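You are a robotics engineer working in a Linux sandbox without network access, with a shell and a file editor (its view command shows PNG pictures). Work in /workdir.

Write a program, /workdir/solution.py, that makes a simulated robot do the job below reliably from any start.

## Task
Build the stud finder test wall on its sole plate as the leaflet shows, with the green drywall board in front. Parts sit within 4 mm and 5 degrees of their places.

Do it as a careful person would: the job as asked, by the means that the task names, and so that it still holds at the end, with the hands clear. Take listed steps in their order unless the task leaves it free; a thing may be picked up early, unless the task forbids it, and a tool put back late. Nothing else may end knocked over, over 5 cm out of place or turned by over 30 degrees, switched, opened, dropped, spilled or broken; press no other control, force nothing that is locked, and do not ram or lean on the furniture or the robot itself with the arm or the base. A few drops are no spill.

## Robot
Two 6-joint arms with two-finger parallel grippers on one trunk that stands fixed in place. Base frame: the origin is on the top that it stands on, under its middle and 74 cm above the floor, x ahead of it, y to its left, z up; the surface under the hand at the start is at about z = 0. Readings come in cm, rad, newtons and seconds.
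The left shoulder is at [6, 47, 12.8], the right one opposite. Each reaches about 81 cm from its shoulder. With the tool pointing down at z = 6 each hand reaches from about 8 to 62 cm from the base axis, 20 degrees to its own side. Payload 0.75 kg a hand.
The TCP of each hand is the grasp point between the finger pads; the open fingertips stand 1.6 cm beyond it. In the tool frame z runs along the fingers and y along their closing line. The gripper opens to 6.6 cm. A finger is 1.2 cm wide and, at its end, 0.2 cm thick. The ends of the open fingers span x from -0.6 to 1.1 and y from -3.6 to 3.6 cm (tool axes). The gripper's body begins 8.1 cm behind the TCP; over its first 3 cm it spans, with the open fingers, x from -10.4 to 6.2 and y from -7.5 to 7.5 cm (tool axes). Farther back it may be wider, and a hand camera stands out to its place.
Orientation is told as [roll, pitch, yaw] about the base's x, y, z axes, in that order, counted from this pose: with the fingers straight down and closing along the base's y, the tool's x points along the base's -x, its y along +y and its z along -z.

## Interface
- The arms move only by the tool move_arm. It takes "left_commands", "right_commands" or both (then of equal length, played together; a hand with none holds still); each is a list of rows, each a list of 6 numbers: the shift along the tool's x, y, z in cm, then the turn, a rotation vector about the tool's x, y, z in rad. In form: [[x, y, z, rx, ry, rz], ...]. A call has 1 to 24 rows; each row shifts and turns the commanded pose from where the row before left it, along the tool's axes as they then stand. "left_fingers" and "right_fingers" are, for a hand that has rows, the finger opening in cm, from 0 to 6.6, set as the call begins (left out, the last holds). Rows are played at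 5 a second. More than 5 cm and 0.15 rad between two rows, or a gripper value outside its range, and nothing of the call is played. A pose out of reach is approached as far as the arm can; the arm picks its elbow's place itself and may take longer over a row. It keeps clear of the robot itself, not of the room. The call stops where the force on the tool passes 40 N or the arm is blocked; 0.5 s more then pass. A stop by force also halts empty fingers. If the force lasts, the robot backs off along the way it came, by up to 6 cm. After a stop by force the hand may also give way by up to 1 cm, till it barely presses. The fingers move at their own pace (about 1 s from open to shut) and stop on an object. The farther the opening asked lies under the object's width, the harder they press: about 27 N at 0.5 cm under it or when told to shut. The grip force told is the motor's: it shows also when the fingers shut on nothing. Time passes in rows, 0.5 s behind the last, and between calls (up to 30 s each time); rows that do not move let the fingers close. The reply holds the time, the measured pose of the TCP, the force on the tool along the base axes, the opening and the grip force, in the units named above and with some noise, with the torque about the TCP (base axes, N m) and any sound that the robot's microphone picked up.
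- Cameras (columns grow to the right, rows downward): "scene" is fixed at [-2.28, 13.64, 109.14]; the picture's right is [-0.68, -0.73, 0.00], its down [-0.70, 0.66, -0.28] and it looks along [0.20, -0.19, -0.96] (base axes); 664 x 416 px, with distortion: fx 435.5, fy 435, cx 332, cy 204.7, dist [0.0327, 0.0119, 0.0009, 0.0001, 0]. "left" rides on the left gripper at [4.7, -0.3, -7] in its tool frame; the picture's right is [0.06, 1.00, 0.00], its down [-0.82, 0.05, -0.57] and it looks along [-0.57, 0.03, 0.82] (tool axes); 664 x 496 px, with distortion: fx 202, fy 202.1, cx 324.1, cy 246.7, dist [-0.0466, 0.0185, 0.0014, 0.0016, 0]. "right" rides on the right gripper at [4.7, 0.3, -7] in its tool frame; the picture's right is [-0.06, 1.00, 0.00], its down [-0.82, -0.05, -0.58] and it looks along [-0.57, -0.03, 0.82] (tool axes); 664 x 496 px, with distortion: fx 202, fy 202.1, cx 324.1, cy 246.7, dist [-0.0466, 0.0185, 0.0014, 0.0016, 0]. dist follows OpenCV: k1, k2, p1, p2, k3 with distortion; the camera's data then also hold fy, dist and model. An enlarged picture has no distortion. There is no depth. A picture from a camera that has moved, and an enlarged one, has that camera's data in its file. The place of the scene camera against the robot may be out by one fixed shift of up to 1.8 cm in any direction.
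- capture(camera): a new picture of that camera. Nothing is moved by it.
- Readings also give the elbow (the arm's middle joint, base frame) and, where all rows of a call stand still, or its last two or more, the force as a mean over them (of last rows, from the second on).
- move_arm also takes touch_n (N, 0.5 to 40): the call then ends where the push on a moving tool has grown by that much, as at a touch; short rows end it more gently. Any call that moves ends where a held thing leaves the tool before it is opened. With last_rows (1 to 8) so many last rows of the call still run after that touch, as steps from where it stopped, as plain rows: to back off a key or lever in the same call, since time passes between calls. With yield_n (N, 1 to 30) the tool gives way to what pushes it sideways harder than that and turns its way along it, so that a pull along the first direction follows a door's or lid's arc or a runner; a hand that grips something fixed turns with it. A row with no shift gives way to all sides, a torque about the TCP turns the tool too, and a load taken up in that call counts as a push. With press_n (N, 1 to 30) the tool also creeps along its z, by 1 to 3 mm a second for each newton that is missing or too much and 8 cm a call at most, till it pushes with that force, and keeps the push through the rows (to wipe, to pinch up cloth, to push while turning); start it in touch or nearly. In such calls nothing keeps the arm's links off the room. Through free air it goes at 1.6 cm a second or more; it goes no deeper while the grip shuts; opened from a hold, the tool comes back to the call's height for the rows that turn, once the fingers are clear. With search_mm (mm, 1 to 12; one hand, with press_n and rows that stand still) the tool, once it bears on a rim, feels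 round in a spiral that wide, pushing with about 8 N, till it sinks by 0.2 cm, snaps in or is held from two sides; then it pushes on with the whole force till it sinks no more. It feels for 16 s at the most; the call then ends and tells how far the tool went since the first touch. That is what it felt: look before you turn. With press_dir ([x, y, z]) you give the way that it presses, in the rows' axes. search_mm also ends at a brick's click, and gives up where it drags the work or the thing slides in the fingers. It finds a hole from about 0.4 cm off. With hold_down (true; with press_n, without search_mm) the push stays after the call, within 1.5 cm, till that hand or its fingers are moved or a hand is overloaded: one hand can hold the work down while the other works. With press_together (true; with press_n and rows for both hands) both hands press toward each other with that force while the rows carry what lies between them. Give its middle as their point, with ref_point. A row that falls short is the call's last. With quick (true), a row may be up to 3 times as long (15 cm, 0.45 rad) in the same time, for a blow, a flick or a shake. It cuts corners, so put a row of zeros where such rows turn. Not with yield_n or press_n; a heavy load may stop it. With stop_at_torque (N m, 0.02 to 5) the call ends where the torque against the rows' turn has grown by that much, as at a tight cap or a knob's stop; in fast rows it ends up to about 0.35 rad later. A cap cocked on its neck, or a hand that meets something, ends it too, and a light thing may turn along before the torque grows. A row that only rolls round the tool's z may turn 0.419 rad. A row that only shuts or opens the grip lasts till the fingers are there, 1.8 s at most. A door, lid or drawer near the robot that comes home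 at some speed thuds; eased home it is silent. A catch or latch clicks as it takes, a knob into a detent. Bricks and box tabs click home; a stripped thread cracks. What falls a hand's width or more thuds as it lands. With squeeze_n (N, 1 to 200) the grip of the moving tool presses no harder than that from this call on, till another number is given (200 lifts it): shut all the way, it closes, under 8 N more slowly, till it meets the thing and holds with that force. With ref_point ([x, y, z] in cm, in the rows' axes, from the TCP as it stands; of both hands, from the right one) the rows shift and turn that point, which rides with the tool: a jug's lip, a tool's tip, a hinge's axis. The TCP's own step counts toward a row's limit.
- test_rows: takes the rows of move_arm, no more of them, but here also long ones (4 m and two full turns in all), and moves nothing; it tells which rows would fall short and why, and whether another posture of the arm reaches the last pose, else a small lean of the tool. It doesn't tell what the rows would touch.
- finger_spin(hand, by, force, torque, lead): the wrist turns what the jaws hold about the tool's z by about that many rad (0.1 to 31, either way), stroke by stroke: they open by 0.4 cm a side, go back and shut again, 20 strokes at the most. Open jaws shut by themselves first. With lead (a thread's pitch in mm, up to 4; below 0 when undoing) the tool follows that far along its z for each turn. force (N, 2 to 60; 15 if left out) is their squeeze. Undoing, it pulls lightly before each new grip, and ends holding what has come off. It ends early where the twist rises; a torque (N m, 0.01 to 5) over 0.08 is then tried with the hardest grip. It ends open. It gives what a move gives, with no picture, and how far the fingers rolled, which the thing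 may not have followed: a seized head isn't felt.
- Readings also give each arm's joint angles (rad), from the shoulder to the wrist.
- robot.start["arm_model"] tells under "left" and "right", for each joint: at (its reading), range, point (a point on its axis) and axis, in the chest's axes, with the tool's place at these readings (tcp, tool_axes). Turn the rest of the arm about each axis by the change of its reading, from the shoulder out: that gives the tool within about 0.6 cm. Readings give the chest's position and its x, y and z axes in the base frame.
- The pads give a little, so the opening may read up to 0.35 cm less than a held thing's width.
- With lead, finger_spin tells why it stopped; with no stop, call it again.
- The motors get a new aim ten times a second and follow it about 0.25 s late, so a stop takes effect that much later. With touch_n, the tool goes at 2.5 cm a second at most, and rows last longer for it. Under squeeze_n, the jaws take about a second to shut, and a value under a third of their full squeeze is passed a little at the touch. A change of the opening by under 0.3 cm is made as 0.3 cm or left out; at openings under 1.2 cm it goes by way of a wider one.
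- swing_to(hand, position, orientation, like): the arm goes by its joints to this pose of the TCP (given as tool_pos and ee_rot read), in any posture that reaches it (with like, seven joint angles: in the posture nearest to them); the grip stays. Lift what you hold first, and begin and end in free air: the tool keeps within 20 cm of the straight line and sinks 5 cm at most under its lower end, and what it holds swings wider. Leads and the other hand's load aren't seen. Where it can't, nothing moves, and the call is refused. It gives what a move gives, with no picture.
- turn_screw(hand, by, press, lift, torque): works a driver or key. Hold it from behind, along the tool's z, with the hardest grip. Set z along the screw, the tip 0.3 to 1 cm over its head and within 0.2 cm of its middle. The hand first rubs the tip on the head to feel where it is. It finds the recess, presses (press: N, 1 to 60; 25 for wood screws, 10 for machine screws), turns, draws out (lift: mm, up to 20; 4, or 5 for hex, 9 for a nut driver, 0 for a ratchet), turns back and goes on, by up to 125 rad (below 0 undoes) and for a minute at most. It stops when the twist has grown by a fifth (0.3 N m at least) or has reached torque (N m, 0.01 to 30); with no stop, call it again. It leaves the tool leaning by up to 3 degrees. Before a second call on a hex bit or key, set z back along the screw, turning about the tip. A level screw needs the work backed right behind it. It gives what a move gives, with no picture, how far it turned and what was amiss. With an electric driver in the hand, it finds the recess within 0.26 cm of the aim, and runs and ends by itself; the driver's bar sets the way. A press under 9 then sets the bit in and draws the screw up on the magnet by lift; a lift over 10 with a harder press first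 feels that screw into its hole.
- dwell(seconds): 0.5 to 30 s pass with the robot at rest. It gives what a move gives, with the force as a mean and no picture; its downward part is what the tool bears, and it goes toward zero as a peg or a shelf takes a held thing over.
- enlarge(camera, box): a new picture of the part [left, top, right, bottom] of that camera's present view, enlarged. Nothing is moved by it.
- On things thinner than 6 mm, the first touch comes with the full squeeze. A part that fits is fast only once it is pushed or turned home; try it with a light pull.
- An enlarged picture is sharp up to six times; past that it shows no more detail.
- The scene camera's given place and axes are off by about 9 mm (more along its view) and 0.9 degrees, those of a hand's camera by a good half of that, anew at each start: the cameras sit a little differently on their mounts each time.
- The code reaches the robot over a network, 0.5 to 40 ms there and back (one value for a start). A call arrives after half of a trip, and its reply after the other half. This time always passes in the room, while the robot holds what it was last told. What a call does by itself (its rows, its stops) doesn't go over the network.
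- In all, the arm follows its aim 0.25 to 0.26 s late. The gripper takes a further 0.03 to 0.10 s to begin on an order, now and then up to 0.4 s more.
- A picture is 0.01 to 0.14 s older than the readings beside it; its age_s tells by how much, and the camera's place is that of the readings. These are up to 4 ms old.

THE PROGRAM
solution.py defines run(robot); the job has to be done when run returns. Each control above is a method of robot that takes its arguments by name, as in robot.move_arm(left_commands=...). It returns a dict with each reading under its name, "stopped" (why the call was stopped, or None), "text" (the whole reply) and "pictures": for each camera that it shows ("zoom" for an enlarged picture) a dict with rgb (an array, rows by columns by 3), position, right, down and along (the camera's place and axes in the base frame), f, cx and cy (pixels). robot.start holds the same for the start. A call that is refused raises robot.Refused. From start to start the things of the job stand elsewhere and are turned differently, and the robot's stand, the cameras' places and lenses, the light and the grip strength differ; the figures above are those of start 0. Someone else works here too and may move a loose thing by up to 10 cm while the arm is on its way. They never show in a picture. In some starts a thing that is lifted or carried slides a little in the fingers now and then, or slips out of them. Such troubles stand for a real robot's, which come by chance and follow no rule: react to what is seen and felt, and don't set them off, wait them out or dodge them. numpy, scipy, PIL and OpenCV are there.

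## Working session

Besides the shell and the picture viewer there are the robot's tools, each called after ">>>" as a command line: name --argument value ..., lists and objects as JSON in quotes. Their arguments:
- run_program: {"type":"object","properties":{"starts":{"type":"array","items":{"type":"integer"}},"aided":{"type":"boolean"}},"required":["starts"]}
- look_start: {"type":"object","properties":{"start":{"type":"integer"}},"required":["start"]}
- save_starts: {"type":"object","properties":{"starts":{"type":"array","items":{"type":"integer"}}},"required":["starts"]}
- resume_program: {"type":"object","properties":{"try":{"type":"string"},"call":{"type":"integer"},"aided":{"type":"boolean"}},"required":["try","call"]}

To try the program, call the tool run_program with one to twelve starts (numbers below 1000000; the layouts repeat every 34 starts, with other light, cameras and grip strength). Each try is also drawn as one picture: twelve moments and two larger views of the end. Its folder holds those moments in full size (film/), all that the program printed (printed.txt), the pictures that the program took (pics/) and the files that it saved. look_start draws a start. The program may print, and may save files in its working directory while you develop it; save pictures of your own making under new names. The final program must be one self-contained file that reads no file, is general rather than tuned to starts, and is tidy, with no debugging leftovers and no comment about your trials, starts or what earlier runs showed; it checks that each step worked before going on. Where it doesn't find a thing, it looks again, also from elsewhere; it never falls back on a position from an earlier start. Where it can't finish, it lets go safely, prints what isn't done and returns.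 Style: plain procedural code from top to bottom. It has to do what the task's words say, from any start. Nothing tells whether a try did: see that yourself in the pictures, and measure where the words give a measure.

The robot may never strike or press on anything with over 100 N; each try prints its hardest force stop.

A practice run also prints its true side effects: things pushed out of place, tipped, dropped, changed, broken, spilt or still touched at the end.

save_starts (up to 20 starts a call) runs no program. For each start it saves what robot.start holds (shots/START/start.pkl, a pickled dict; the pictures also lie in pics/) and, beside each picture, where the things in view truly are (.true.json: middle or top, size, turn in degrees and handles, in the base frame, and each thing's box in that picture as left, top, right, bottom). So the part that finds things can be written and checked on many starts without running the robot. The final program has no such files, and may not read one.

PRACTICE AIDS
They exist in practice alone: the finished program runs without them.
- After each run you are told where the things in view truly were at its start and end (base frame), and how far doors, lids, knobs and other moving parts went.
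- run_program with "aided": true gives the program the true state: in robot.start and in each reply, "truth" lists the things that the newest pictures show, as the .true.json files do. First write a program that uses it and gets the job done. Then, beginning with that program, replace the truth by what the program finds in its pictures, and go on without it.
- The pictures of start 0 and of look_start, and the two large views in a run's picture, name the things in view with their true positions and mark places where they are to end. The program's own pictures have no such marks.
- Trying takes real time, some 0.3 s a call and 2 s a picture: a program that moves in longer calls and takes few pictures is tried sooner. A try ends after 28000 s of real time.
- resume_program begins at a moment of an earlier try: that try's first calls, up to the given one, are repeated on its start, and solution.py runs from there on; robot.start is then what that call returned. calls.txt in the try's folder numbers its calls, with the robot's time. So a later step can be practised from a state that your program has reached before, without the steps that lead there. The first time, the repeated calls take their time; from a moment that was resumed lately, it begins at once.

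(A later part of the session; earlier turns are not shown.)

View /tmp/m.png

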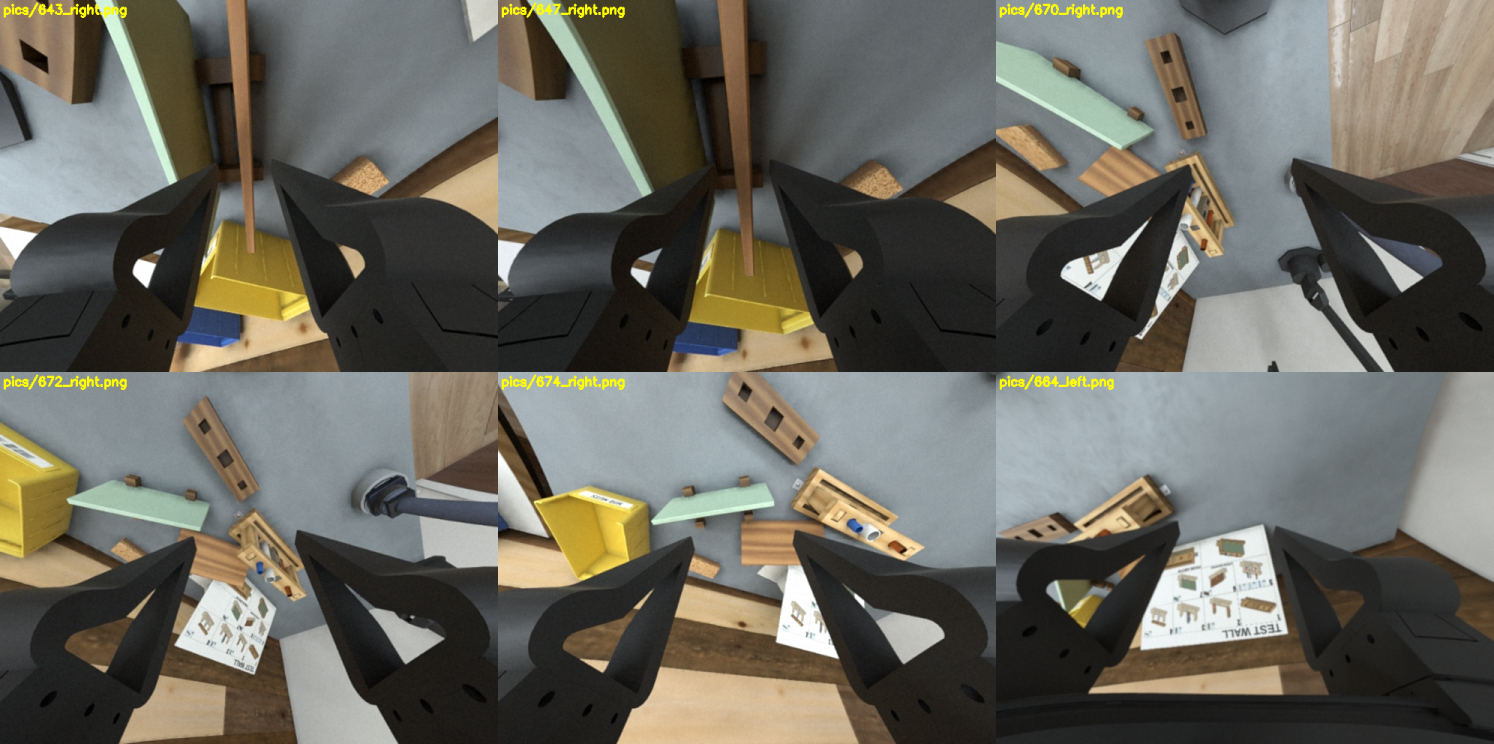

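>>> run_program --starts '[5102,5104,5117,5123,5124,5128]'

```text
start 5102: the program ran to its end; ended at 977 s after 583 calls; force stops 0; side effects: none; picture: runs/034_start5102/film.png
truly, at the start (base frame, cm): pine stud middle [43.2, 14.1, 6.7], turned -80.0 degrees; steel stud middle [40.2, 21.9, 6.7], turned -76.0 degrees; pine stud middle [19.6, 11.7, 6.7], turned -98.0 degrees; top plate middle [28.0, 34.0, 0.9], turned -178.0 degrees; copper pipe middle [19.4, -13.4, 8.5], turned -102.0 degrees; white pipe middle [18.1, -19.8, 8.5], turned -102.0 degrees; blue conduit middle [16.8, -26.2, 8.5], turned -102.0 degrees; drywall board middle [41.4, -36.3, 7.3], turned -68.0 degrees; plywood board middle [47.0, -34.0, 7.3], turned -68.0 degrees; test wall leaflet middle [61.3, 1.6, 13.3], turned -93.0 degrees; pipe block middle [18.1, -19.8, 1.5], turned -102.0 degrees; board stand middle [44.2, -35.2, 1.3], turned -68.0 degrees; sanding block middle [67.0, -33.0, 1.5], turned -98.0 degrees
truly, at the end (base frame, cm): pine stud middle [31.0, 7.8, 7.9], turned -90.0 degrees; steel stud middle [31.0, -3.0, 7.9], turned -90.0 degrees; pine stud middle [31.0, -13.8, 7.9], turned -90.0 degrees; top plate middle [31.0, -3.0, 13.4], turned -90.0 degrees; copper pipe middle [31.0, 2.3, 9.1], turned -119.0 degrees; white pipe middle [30.9, -6.8, 9.1], turned -115.0 degrees; blue conduit middle [30.9, -10.4, 9.1], turned -78.0 degrees; drywall board middle [27.8, -2.9, 7.7], turned -90.0 degrees; plywood board middle [34.2, -3.1, 7.7], turned -90.0 degrees; board stand middle [43.4, -35.4, 1.3], turned -68.0 degrees; pipe block middle [17.9, -19.8, 1.5], turned -102.0 degrees
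Looking again: the drywall board slipped out of the fingers
The wall is built.

start 5104: the program ran to its end; ended at 1216 s after 773 calls; force stops 0; side effects: none; picture: runs/034_start5104/film.png
truly, at the start (base frame, cm): pine stud middle [25.0, 17.9, 6.7], turned -127.0 degrees; steel stud middle [27.8, 30.5, 6.7], turned -112.0 degrees; pine stud middle [33.0, 15.3, 6.7], turned -43.0 degrees; top plate middle [13.1, 18.3, 0.9], turned -116.0 degrees; copper pipe middle [19.0, -35.8, 8.5], turned -64.0 degrees; white pipe middle [21.9, -41.7, 8.5], turned -64.0 degrees; blue conduit middle [24.7, -47.5, 8.5], turned -64.0 degrees; drywall board middle [38.7, -30.7, 7.3], turned -106.0 degrees; plywood board middle [44.4, -32.3, 7.3], turned -106.0 degrees; board stand middle [41.5, -31.5, 1.3], turned -106.0 degrees; pipe block middle [21.9, -41.7, 1.5], turned -64.0 degrees; sanding block middle [67.0, -38.0, 1.5], turned -98.0 degrees; test wall leaflet middle [49.8, 7.5, 13.3], turned -92.0 degrees
truly, at the end (base frame, cm): pine stud middle [31.0, 2.8, 7.9], turned -90.0 degrees; steel stud middle [31.0, -8.0, 7.9], turned -90.0 degrees; pine stud middle [31.0, -18.9, 7.9], turned -90.0 degrees; top plate middle [31.0, -8.0, 13.4], turned -90.0 degrees; copper pipe middle [31.0, -2.5, 9.1], turned -93.0 degrees; white pipe middle [31.1, -11.8, 9.1], turned -25.0 degrees; blue conduit middle [31.0, -15.4, 9.1], turned 8.0 degrees; drywall board middle [27.8, -8.0, 7.7], turned -90.0 degrees; plywood board middle [34.2, -7.9, 7.7], turned -90.0 degrees; pipe block middle [21.8, -41.7, 1.5], turned -64.0 degrees; board stand middle [41.4, -31.5, 1.3], turned -106.0 degrees
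Looking again: the top plate is no longer where it was
The wall is built.

start 5117: the program ran to its end; ended at 1010 s after 621 calls; force stops 0; side effects: none; picture: runs/034_start5117/film.png
truly, at the start (base frame, cm): pine stud middle [33.4, 34.5, 6.7], turned -79.0 degrees; steel stud middle [22.6, 41.4, 6.7], turned -115.0 degrees; pine stud middle [25.2, 19.9, 6.7], turned -55.0 degrees; top plate middle [8.8, 28.9, 0.9], turned -152.0 degrees; copper pipe middle [9.4, -20.0, 8.5], turned -57.0 degrees; white pipe middle [13.0, -25.4, 8.5], turned -57.0 degrees; blue conduit middle [16.5, -30.9, 8.5], turned -57.0 degrees; drywall board middle [35.5, -23.0, 7.3], turned -122.0 degrees; plywood board middle [40.6, -26.2, 7.3], turned -122.0 degrees; test wall leaflet middle [60.0, 3.8, 13.3], turned -91.0 degrees; board stand middle [38.1, -24.6, 1.3], turned -122.0 degrees; parts bin middle [63.0, -54.0, 6.3], turned -86.0 degrees; sanding block middle [67.0, -28.0, 1.5], turned -98.0 degrees; pipe block middle [13.0, -25.4, 1.5], turned -57.0 degrees
truly, at the end (base frame, cm): pine stud middle [31.0, 12.8, 7.9], turned -90.0 degrees; steel stud middle [31.0, 2.0, 7.9], turned 90.0 degrees; pine stud middle [31.0, -8.8, 7.9], turned -90.0 degrees; top plate middle [31.0, 2.0, 13.4], turned -90.0 degrees; copper pipe middle [31.0, 7.3, 9.1], turned -42.0 degrees; white pipe middle [31.0, -1.7, 9.1], turned -81.0 degrees; blue conduit middle [31.0, -5.3, 9.1], turned -60.0 degrees; drywall board middle [27.8, 2.0, 7.7], turned -90.0 degrees; plywood board middle [34.2, 2.1, 7.7], turned -90.0 degrees; pipe block middle [12.9, -25.7, 1.5], turned -57.0 degrees; board stand middle [38.0, -24.5, 1.3], turned -122.0 degrees
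The wall is built.

start 5123: the program ran to its end; ended at 977 s after 592 calls; force stops 0; side effects: none; picture: runs/034_start5123/film.png
truly, at the start (base frame, cm): pine stud middle [33.1, 20.2, 6.7], turned -86.0 degrees; steel stud middle [15.4, 30.8, 6.7], turned -17.0 degrees; pine stud middle [28.3, 28.6, 6.7], turned -45.0 degrees; top plate middle [1.6, 22.6, 0.9], turned -118.0 degrees; copper pipe middle [2.4, -15.0, 8.5], turned -73.0 degrees; white pipe middle [4.3, -21.2, 8.5], turned -73.0 degrees; blue conduit middle [6.1, -27.5, 8.5], turned -73.0 degrees; drywall board middle [28.6, -26.4, 7.3], turned -85.0 degrees; plywood board middle [34.6, -25.9, 7.3], turned -85.0 degrees; test wall leaflet middle [49.6, 16.3, 13.3], turned -94.0 degrees; board stand middle [31.6, -26.1, 1.3], turned -85.0 degrees; pipe block middle [4.3, -21.2, 1.5], turned -73.0 degrees; sanding block middle [57.0, -28.0, 1.5], turned -98.0 degrees
truly, at the end (base frame, cm): pine stud middle [21.0, -8.8, 7.9], turned -90.0 degrees; steel stud middle [21.0, 2.0, 7.9], turned -90.0 degrees; pine stud middle [21.0, 12.8, 7.9], turned -90.0 degrees; top plate middle [21.0, 2.0, 13.4], turned -90.0 degrees; copper pipe middle [20.9, 7.4, 9.1], turned -105.0 degrees; white pipe middle [20.9, -1.7, 9.1], turned -97.0 degrees; blue conduit middle [20.9, -5.4, 9.1], turned -99.0 degrees; drywall board middle [17.8, 2.1, 7.7], turned -90.0 degrees; plywood board middle [24.2, 2.1, 7.7], turned -90.0 degrees; board stand middle [31.3, -26.2, 1.3], turned -85.0 degrees; pipe block middle [4.3, -21.3, 1.5], turned -74.0 degrees; test wall leaflet middle [49.6, 16.3, 13.3], turned -94.0 degrees
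The wall is built.

start 5124: the program ran to its end; ended at 967 s after 618 calls; force stops 0; side effects: none; picture: runs/034_start5124/film.png
truly, at the start (base frame, cm): pine stud middle [29.2, 22.4, 6.7], turned -86.0 degrees; steel stud middle [26.5, 32.3, 6.7], turned -34.0 degrees; pine stud middle [27.6, 15.3, 6.7], turned -44.0 degrees; top plate middle [12.2, 25.4, 0.9], turned 66.0 degrees; copper pipe middle [18.4, -34.4, 8.5], turned -72.0 degrees; white pipe middle [20.4, -40.6, 8.5], turned -72.0 degrees; blue conduit middle [22.5, -46.7, 8.5], turned -72.0 degrees; drywall board middle [39.1, -36.6, 7.3], turned -98.0 degrees; plywood board middle [45.0, -37.4, 7.3], turned -98.0 degrees; board stand middle [42.0, -37.0, 1.3], turned -98.0 degrees; pipe block middle [20.5, -40.5, 1.5], turned -72.0 degrees; sanding block middle [62.0, -38.0, 1.5], turned -98.0 degrees; test wall leaflet middle [46.4, 4.2, 13.3], turned -93.0 degrees
truly, at the end (base frame, cm): pine stud middle [26.0, 2.8, 7.9], turned -90.0 degrees; steel stud middle [26.0, -8.0, 7.9], turned -90.0 degrees; pine stud middle [26.0, -18.8, 7.9], turned -90.0 degrees; top plate middle [26.1, -8.0, 13.4], turned -90.0 degrees; copper pipe middle [26.1, -2.5, 9.1], turned -92.0 degrees; white pipe middle [25.9, -11.7, 9.1], turned -38.0 degrees; blue conduit middle [25.9, -15.5, 9.1], turned -15.0 degrees; drywall board middle [22.8, -8.1, 7.7], turned -90.0 degrees; plywood board middle [29.2, -7.9, 7.7], turned -90.0 degrees; pipe block middle [20.4, -40.6, 1.5], turned -72.0 degrees; board stand middle [41.6, -37.0, 1.3], turned -98.0 degrees
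The wall is built.

start 5128: the program ran to its end; ended at 938 s after 573 calls; force stops 0; side effects: none; picture: runs/034_start5128/film.png
truly, at the start (base frame, cm): pine stud middle [22.4, 20.8, 6.7], turned -110.0 degrees; steel stud middle [28.1, 41.7, 6.7], turned -104.0 degrees; pine stud middle [28.6, 26.5, 6.7], turned 42.0 degrees; top plate middle [14.9, 23.0, 0.9], turned -90.0 degrees; copper pipe middle [6.4, -14.3, 8.5], turned -69.0 degrees; white pipe middle [8.7, -20.4, 8.5], turned -69.0 degrees; blue conduit middle [11.0, -26.5, 8.5], turned -69.0 degrees; drywall board middle [30.9, -28.9, 7.3], turned -105.0 degrees; plywood board middle [36.7, -30.5, 7.3], turned -105.0 degrees; test wall leaflet middle [49.1, 16.4, 13.3], turned -73.0 degrees; board stand middle [33.8, -29.7, 1.3], turned -105.0 degrees; pipe block middle [8.7, -20.4, 1.5], turned -69.0 degrees; sanding block middle [62.0, -28.0, 1.5], turned -98.0 degrees
truly, at the end (base frame, cm): pine stud middle [26.0, -8.8, 7.9], turned -90.0 degrees; steel stud middle [26.0, 2.0, 7.9], turned -90.0 degrees; pine stud middle [26.0, 12.8, 7.9], turned 90.0 degrees; top plate middle [26.0, 2.0, 13.4], turned -90.0 degrees; copper pipe middle [26.1, 7.4, 9.1], turned -26.0 degrees; white pipe middle [25.9, -1.9, 9.1], turned -90.0 degrees; blue conduit middle [26.0, -5.3, 9.1], turned -95.0 degrees; drywall board middle [22.8, 2.0, 7.7], turned -90.0 degrees; plywood board middle [29.2, 2.0, 7.7], turned -90.0 degrees; board stand middle [33.7, -29.7, 1.3], turned -105.0 degrees; pipe block middle [8.7, -20.4, 1.5], turned -69.0 degrees; test wall leaflet middle [49.1, 16.4, 13.3], turned -73.0 degrees
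The wall is built.
```

```bash
cd /workdir && md5sum solution.py runs/03[234]_start*/solution.py | cut -c1-32 | sort | uniq -c && python -m pyflakes solution.py; python dev/lint.py; echo "-- suspicious words:"; grep -nE "open\(|pickle|truth\"|imwrite|imread|DBG|import (os|sys|json|time)|TODO|earlier run|start [0-9]" solution.py; echo "-- prints:"; grep -n "print(" solution.py; echo "-- slips per try:"; for d in runs/03[234]_start*; do n=$(grep -c "slipped" $d/printed.txt); [ $n -gt 0 ] && echo "$d $n"; done; grep -l "The wall is built" runs/03[234]_start*/printed.txt | wc -l
```

```text
     19 3191d002272013499475e15ef7401854
nodoc ['sole_shape', 'stud_shape', 'plate_shape', 'pipe_shape', 'leaflet_shape', 'new_arm']
2078 lines; >100: 0 >110: 0
-- suspicious words:
-- prints:
2036:            print(f"Looking again: {error}")
2074:        print(f"Stopped: {trouble}")
2077:    print("Not in place: " + ", ".join(missing) if missing else "The wall is built.")
-- slips per try:
runs/032_start5122 1
runs/033_start5100 1
runs/033_start5108 1
runs/033_start5132 4
runs/034_start5102 1
17
python3.13: No module named pyflakes
```

View /workdir/runs/034_start5128/film.png

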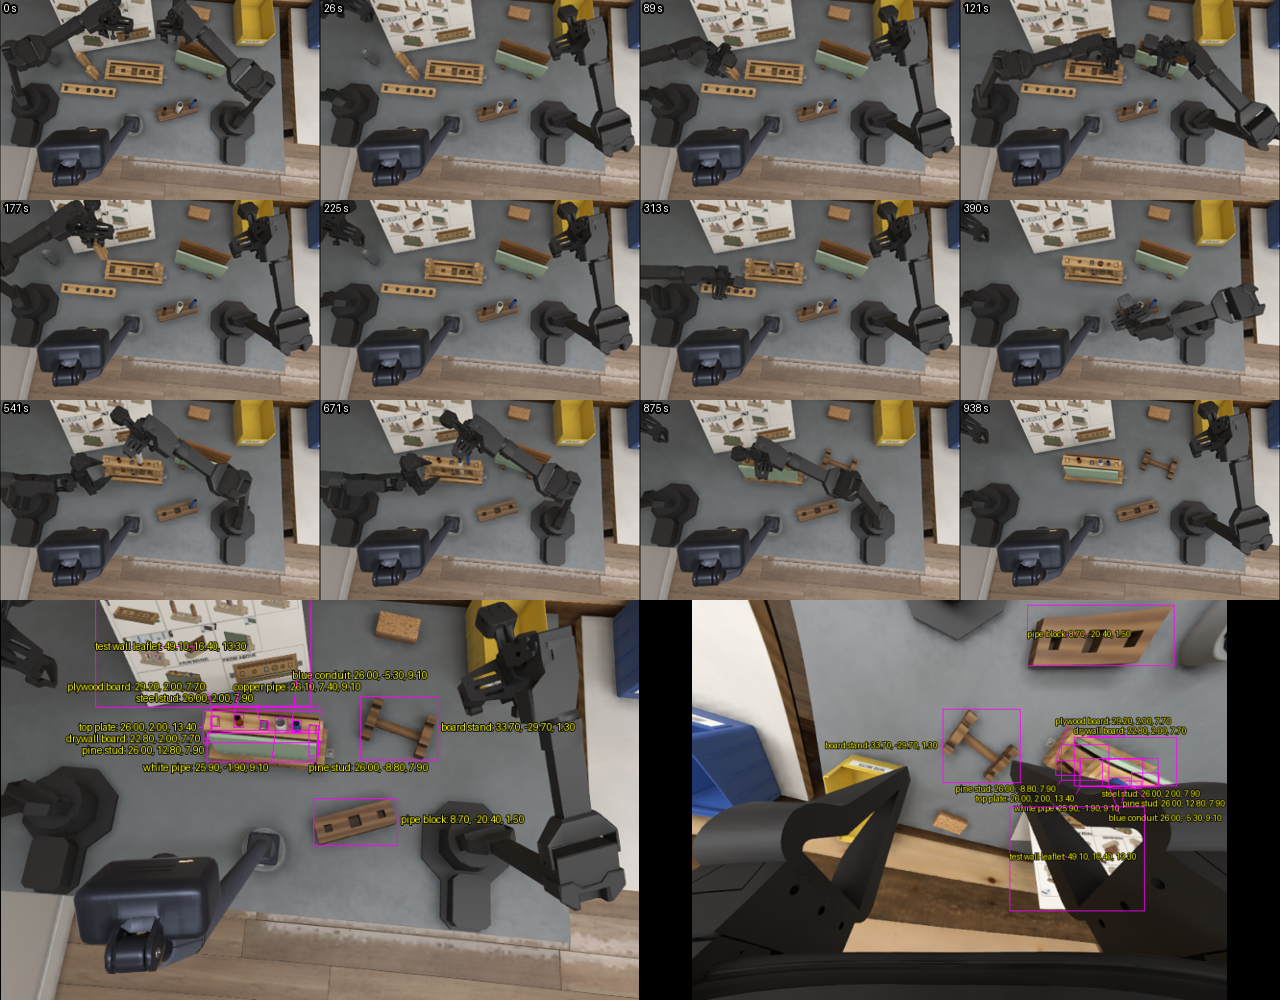

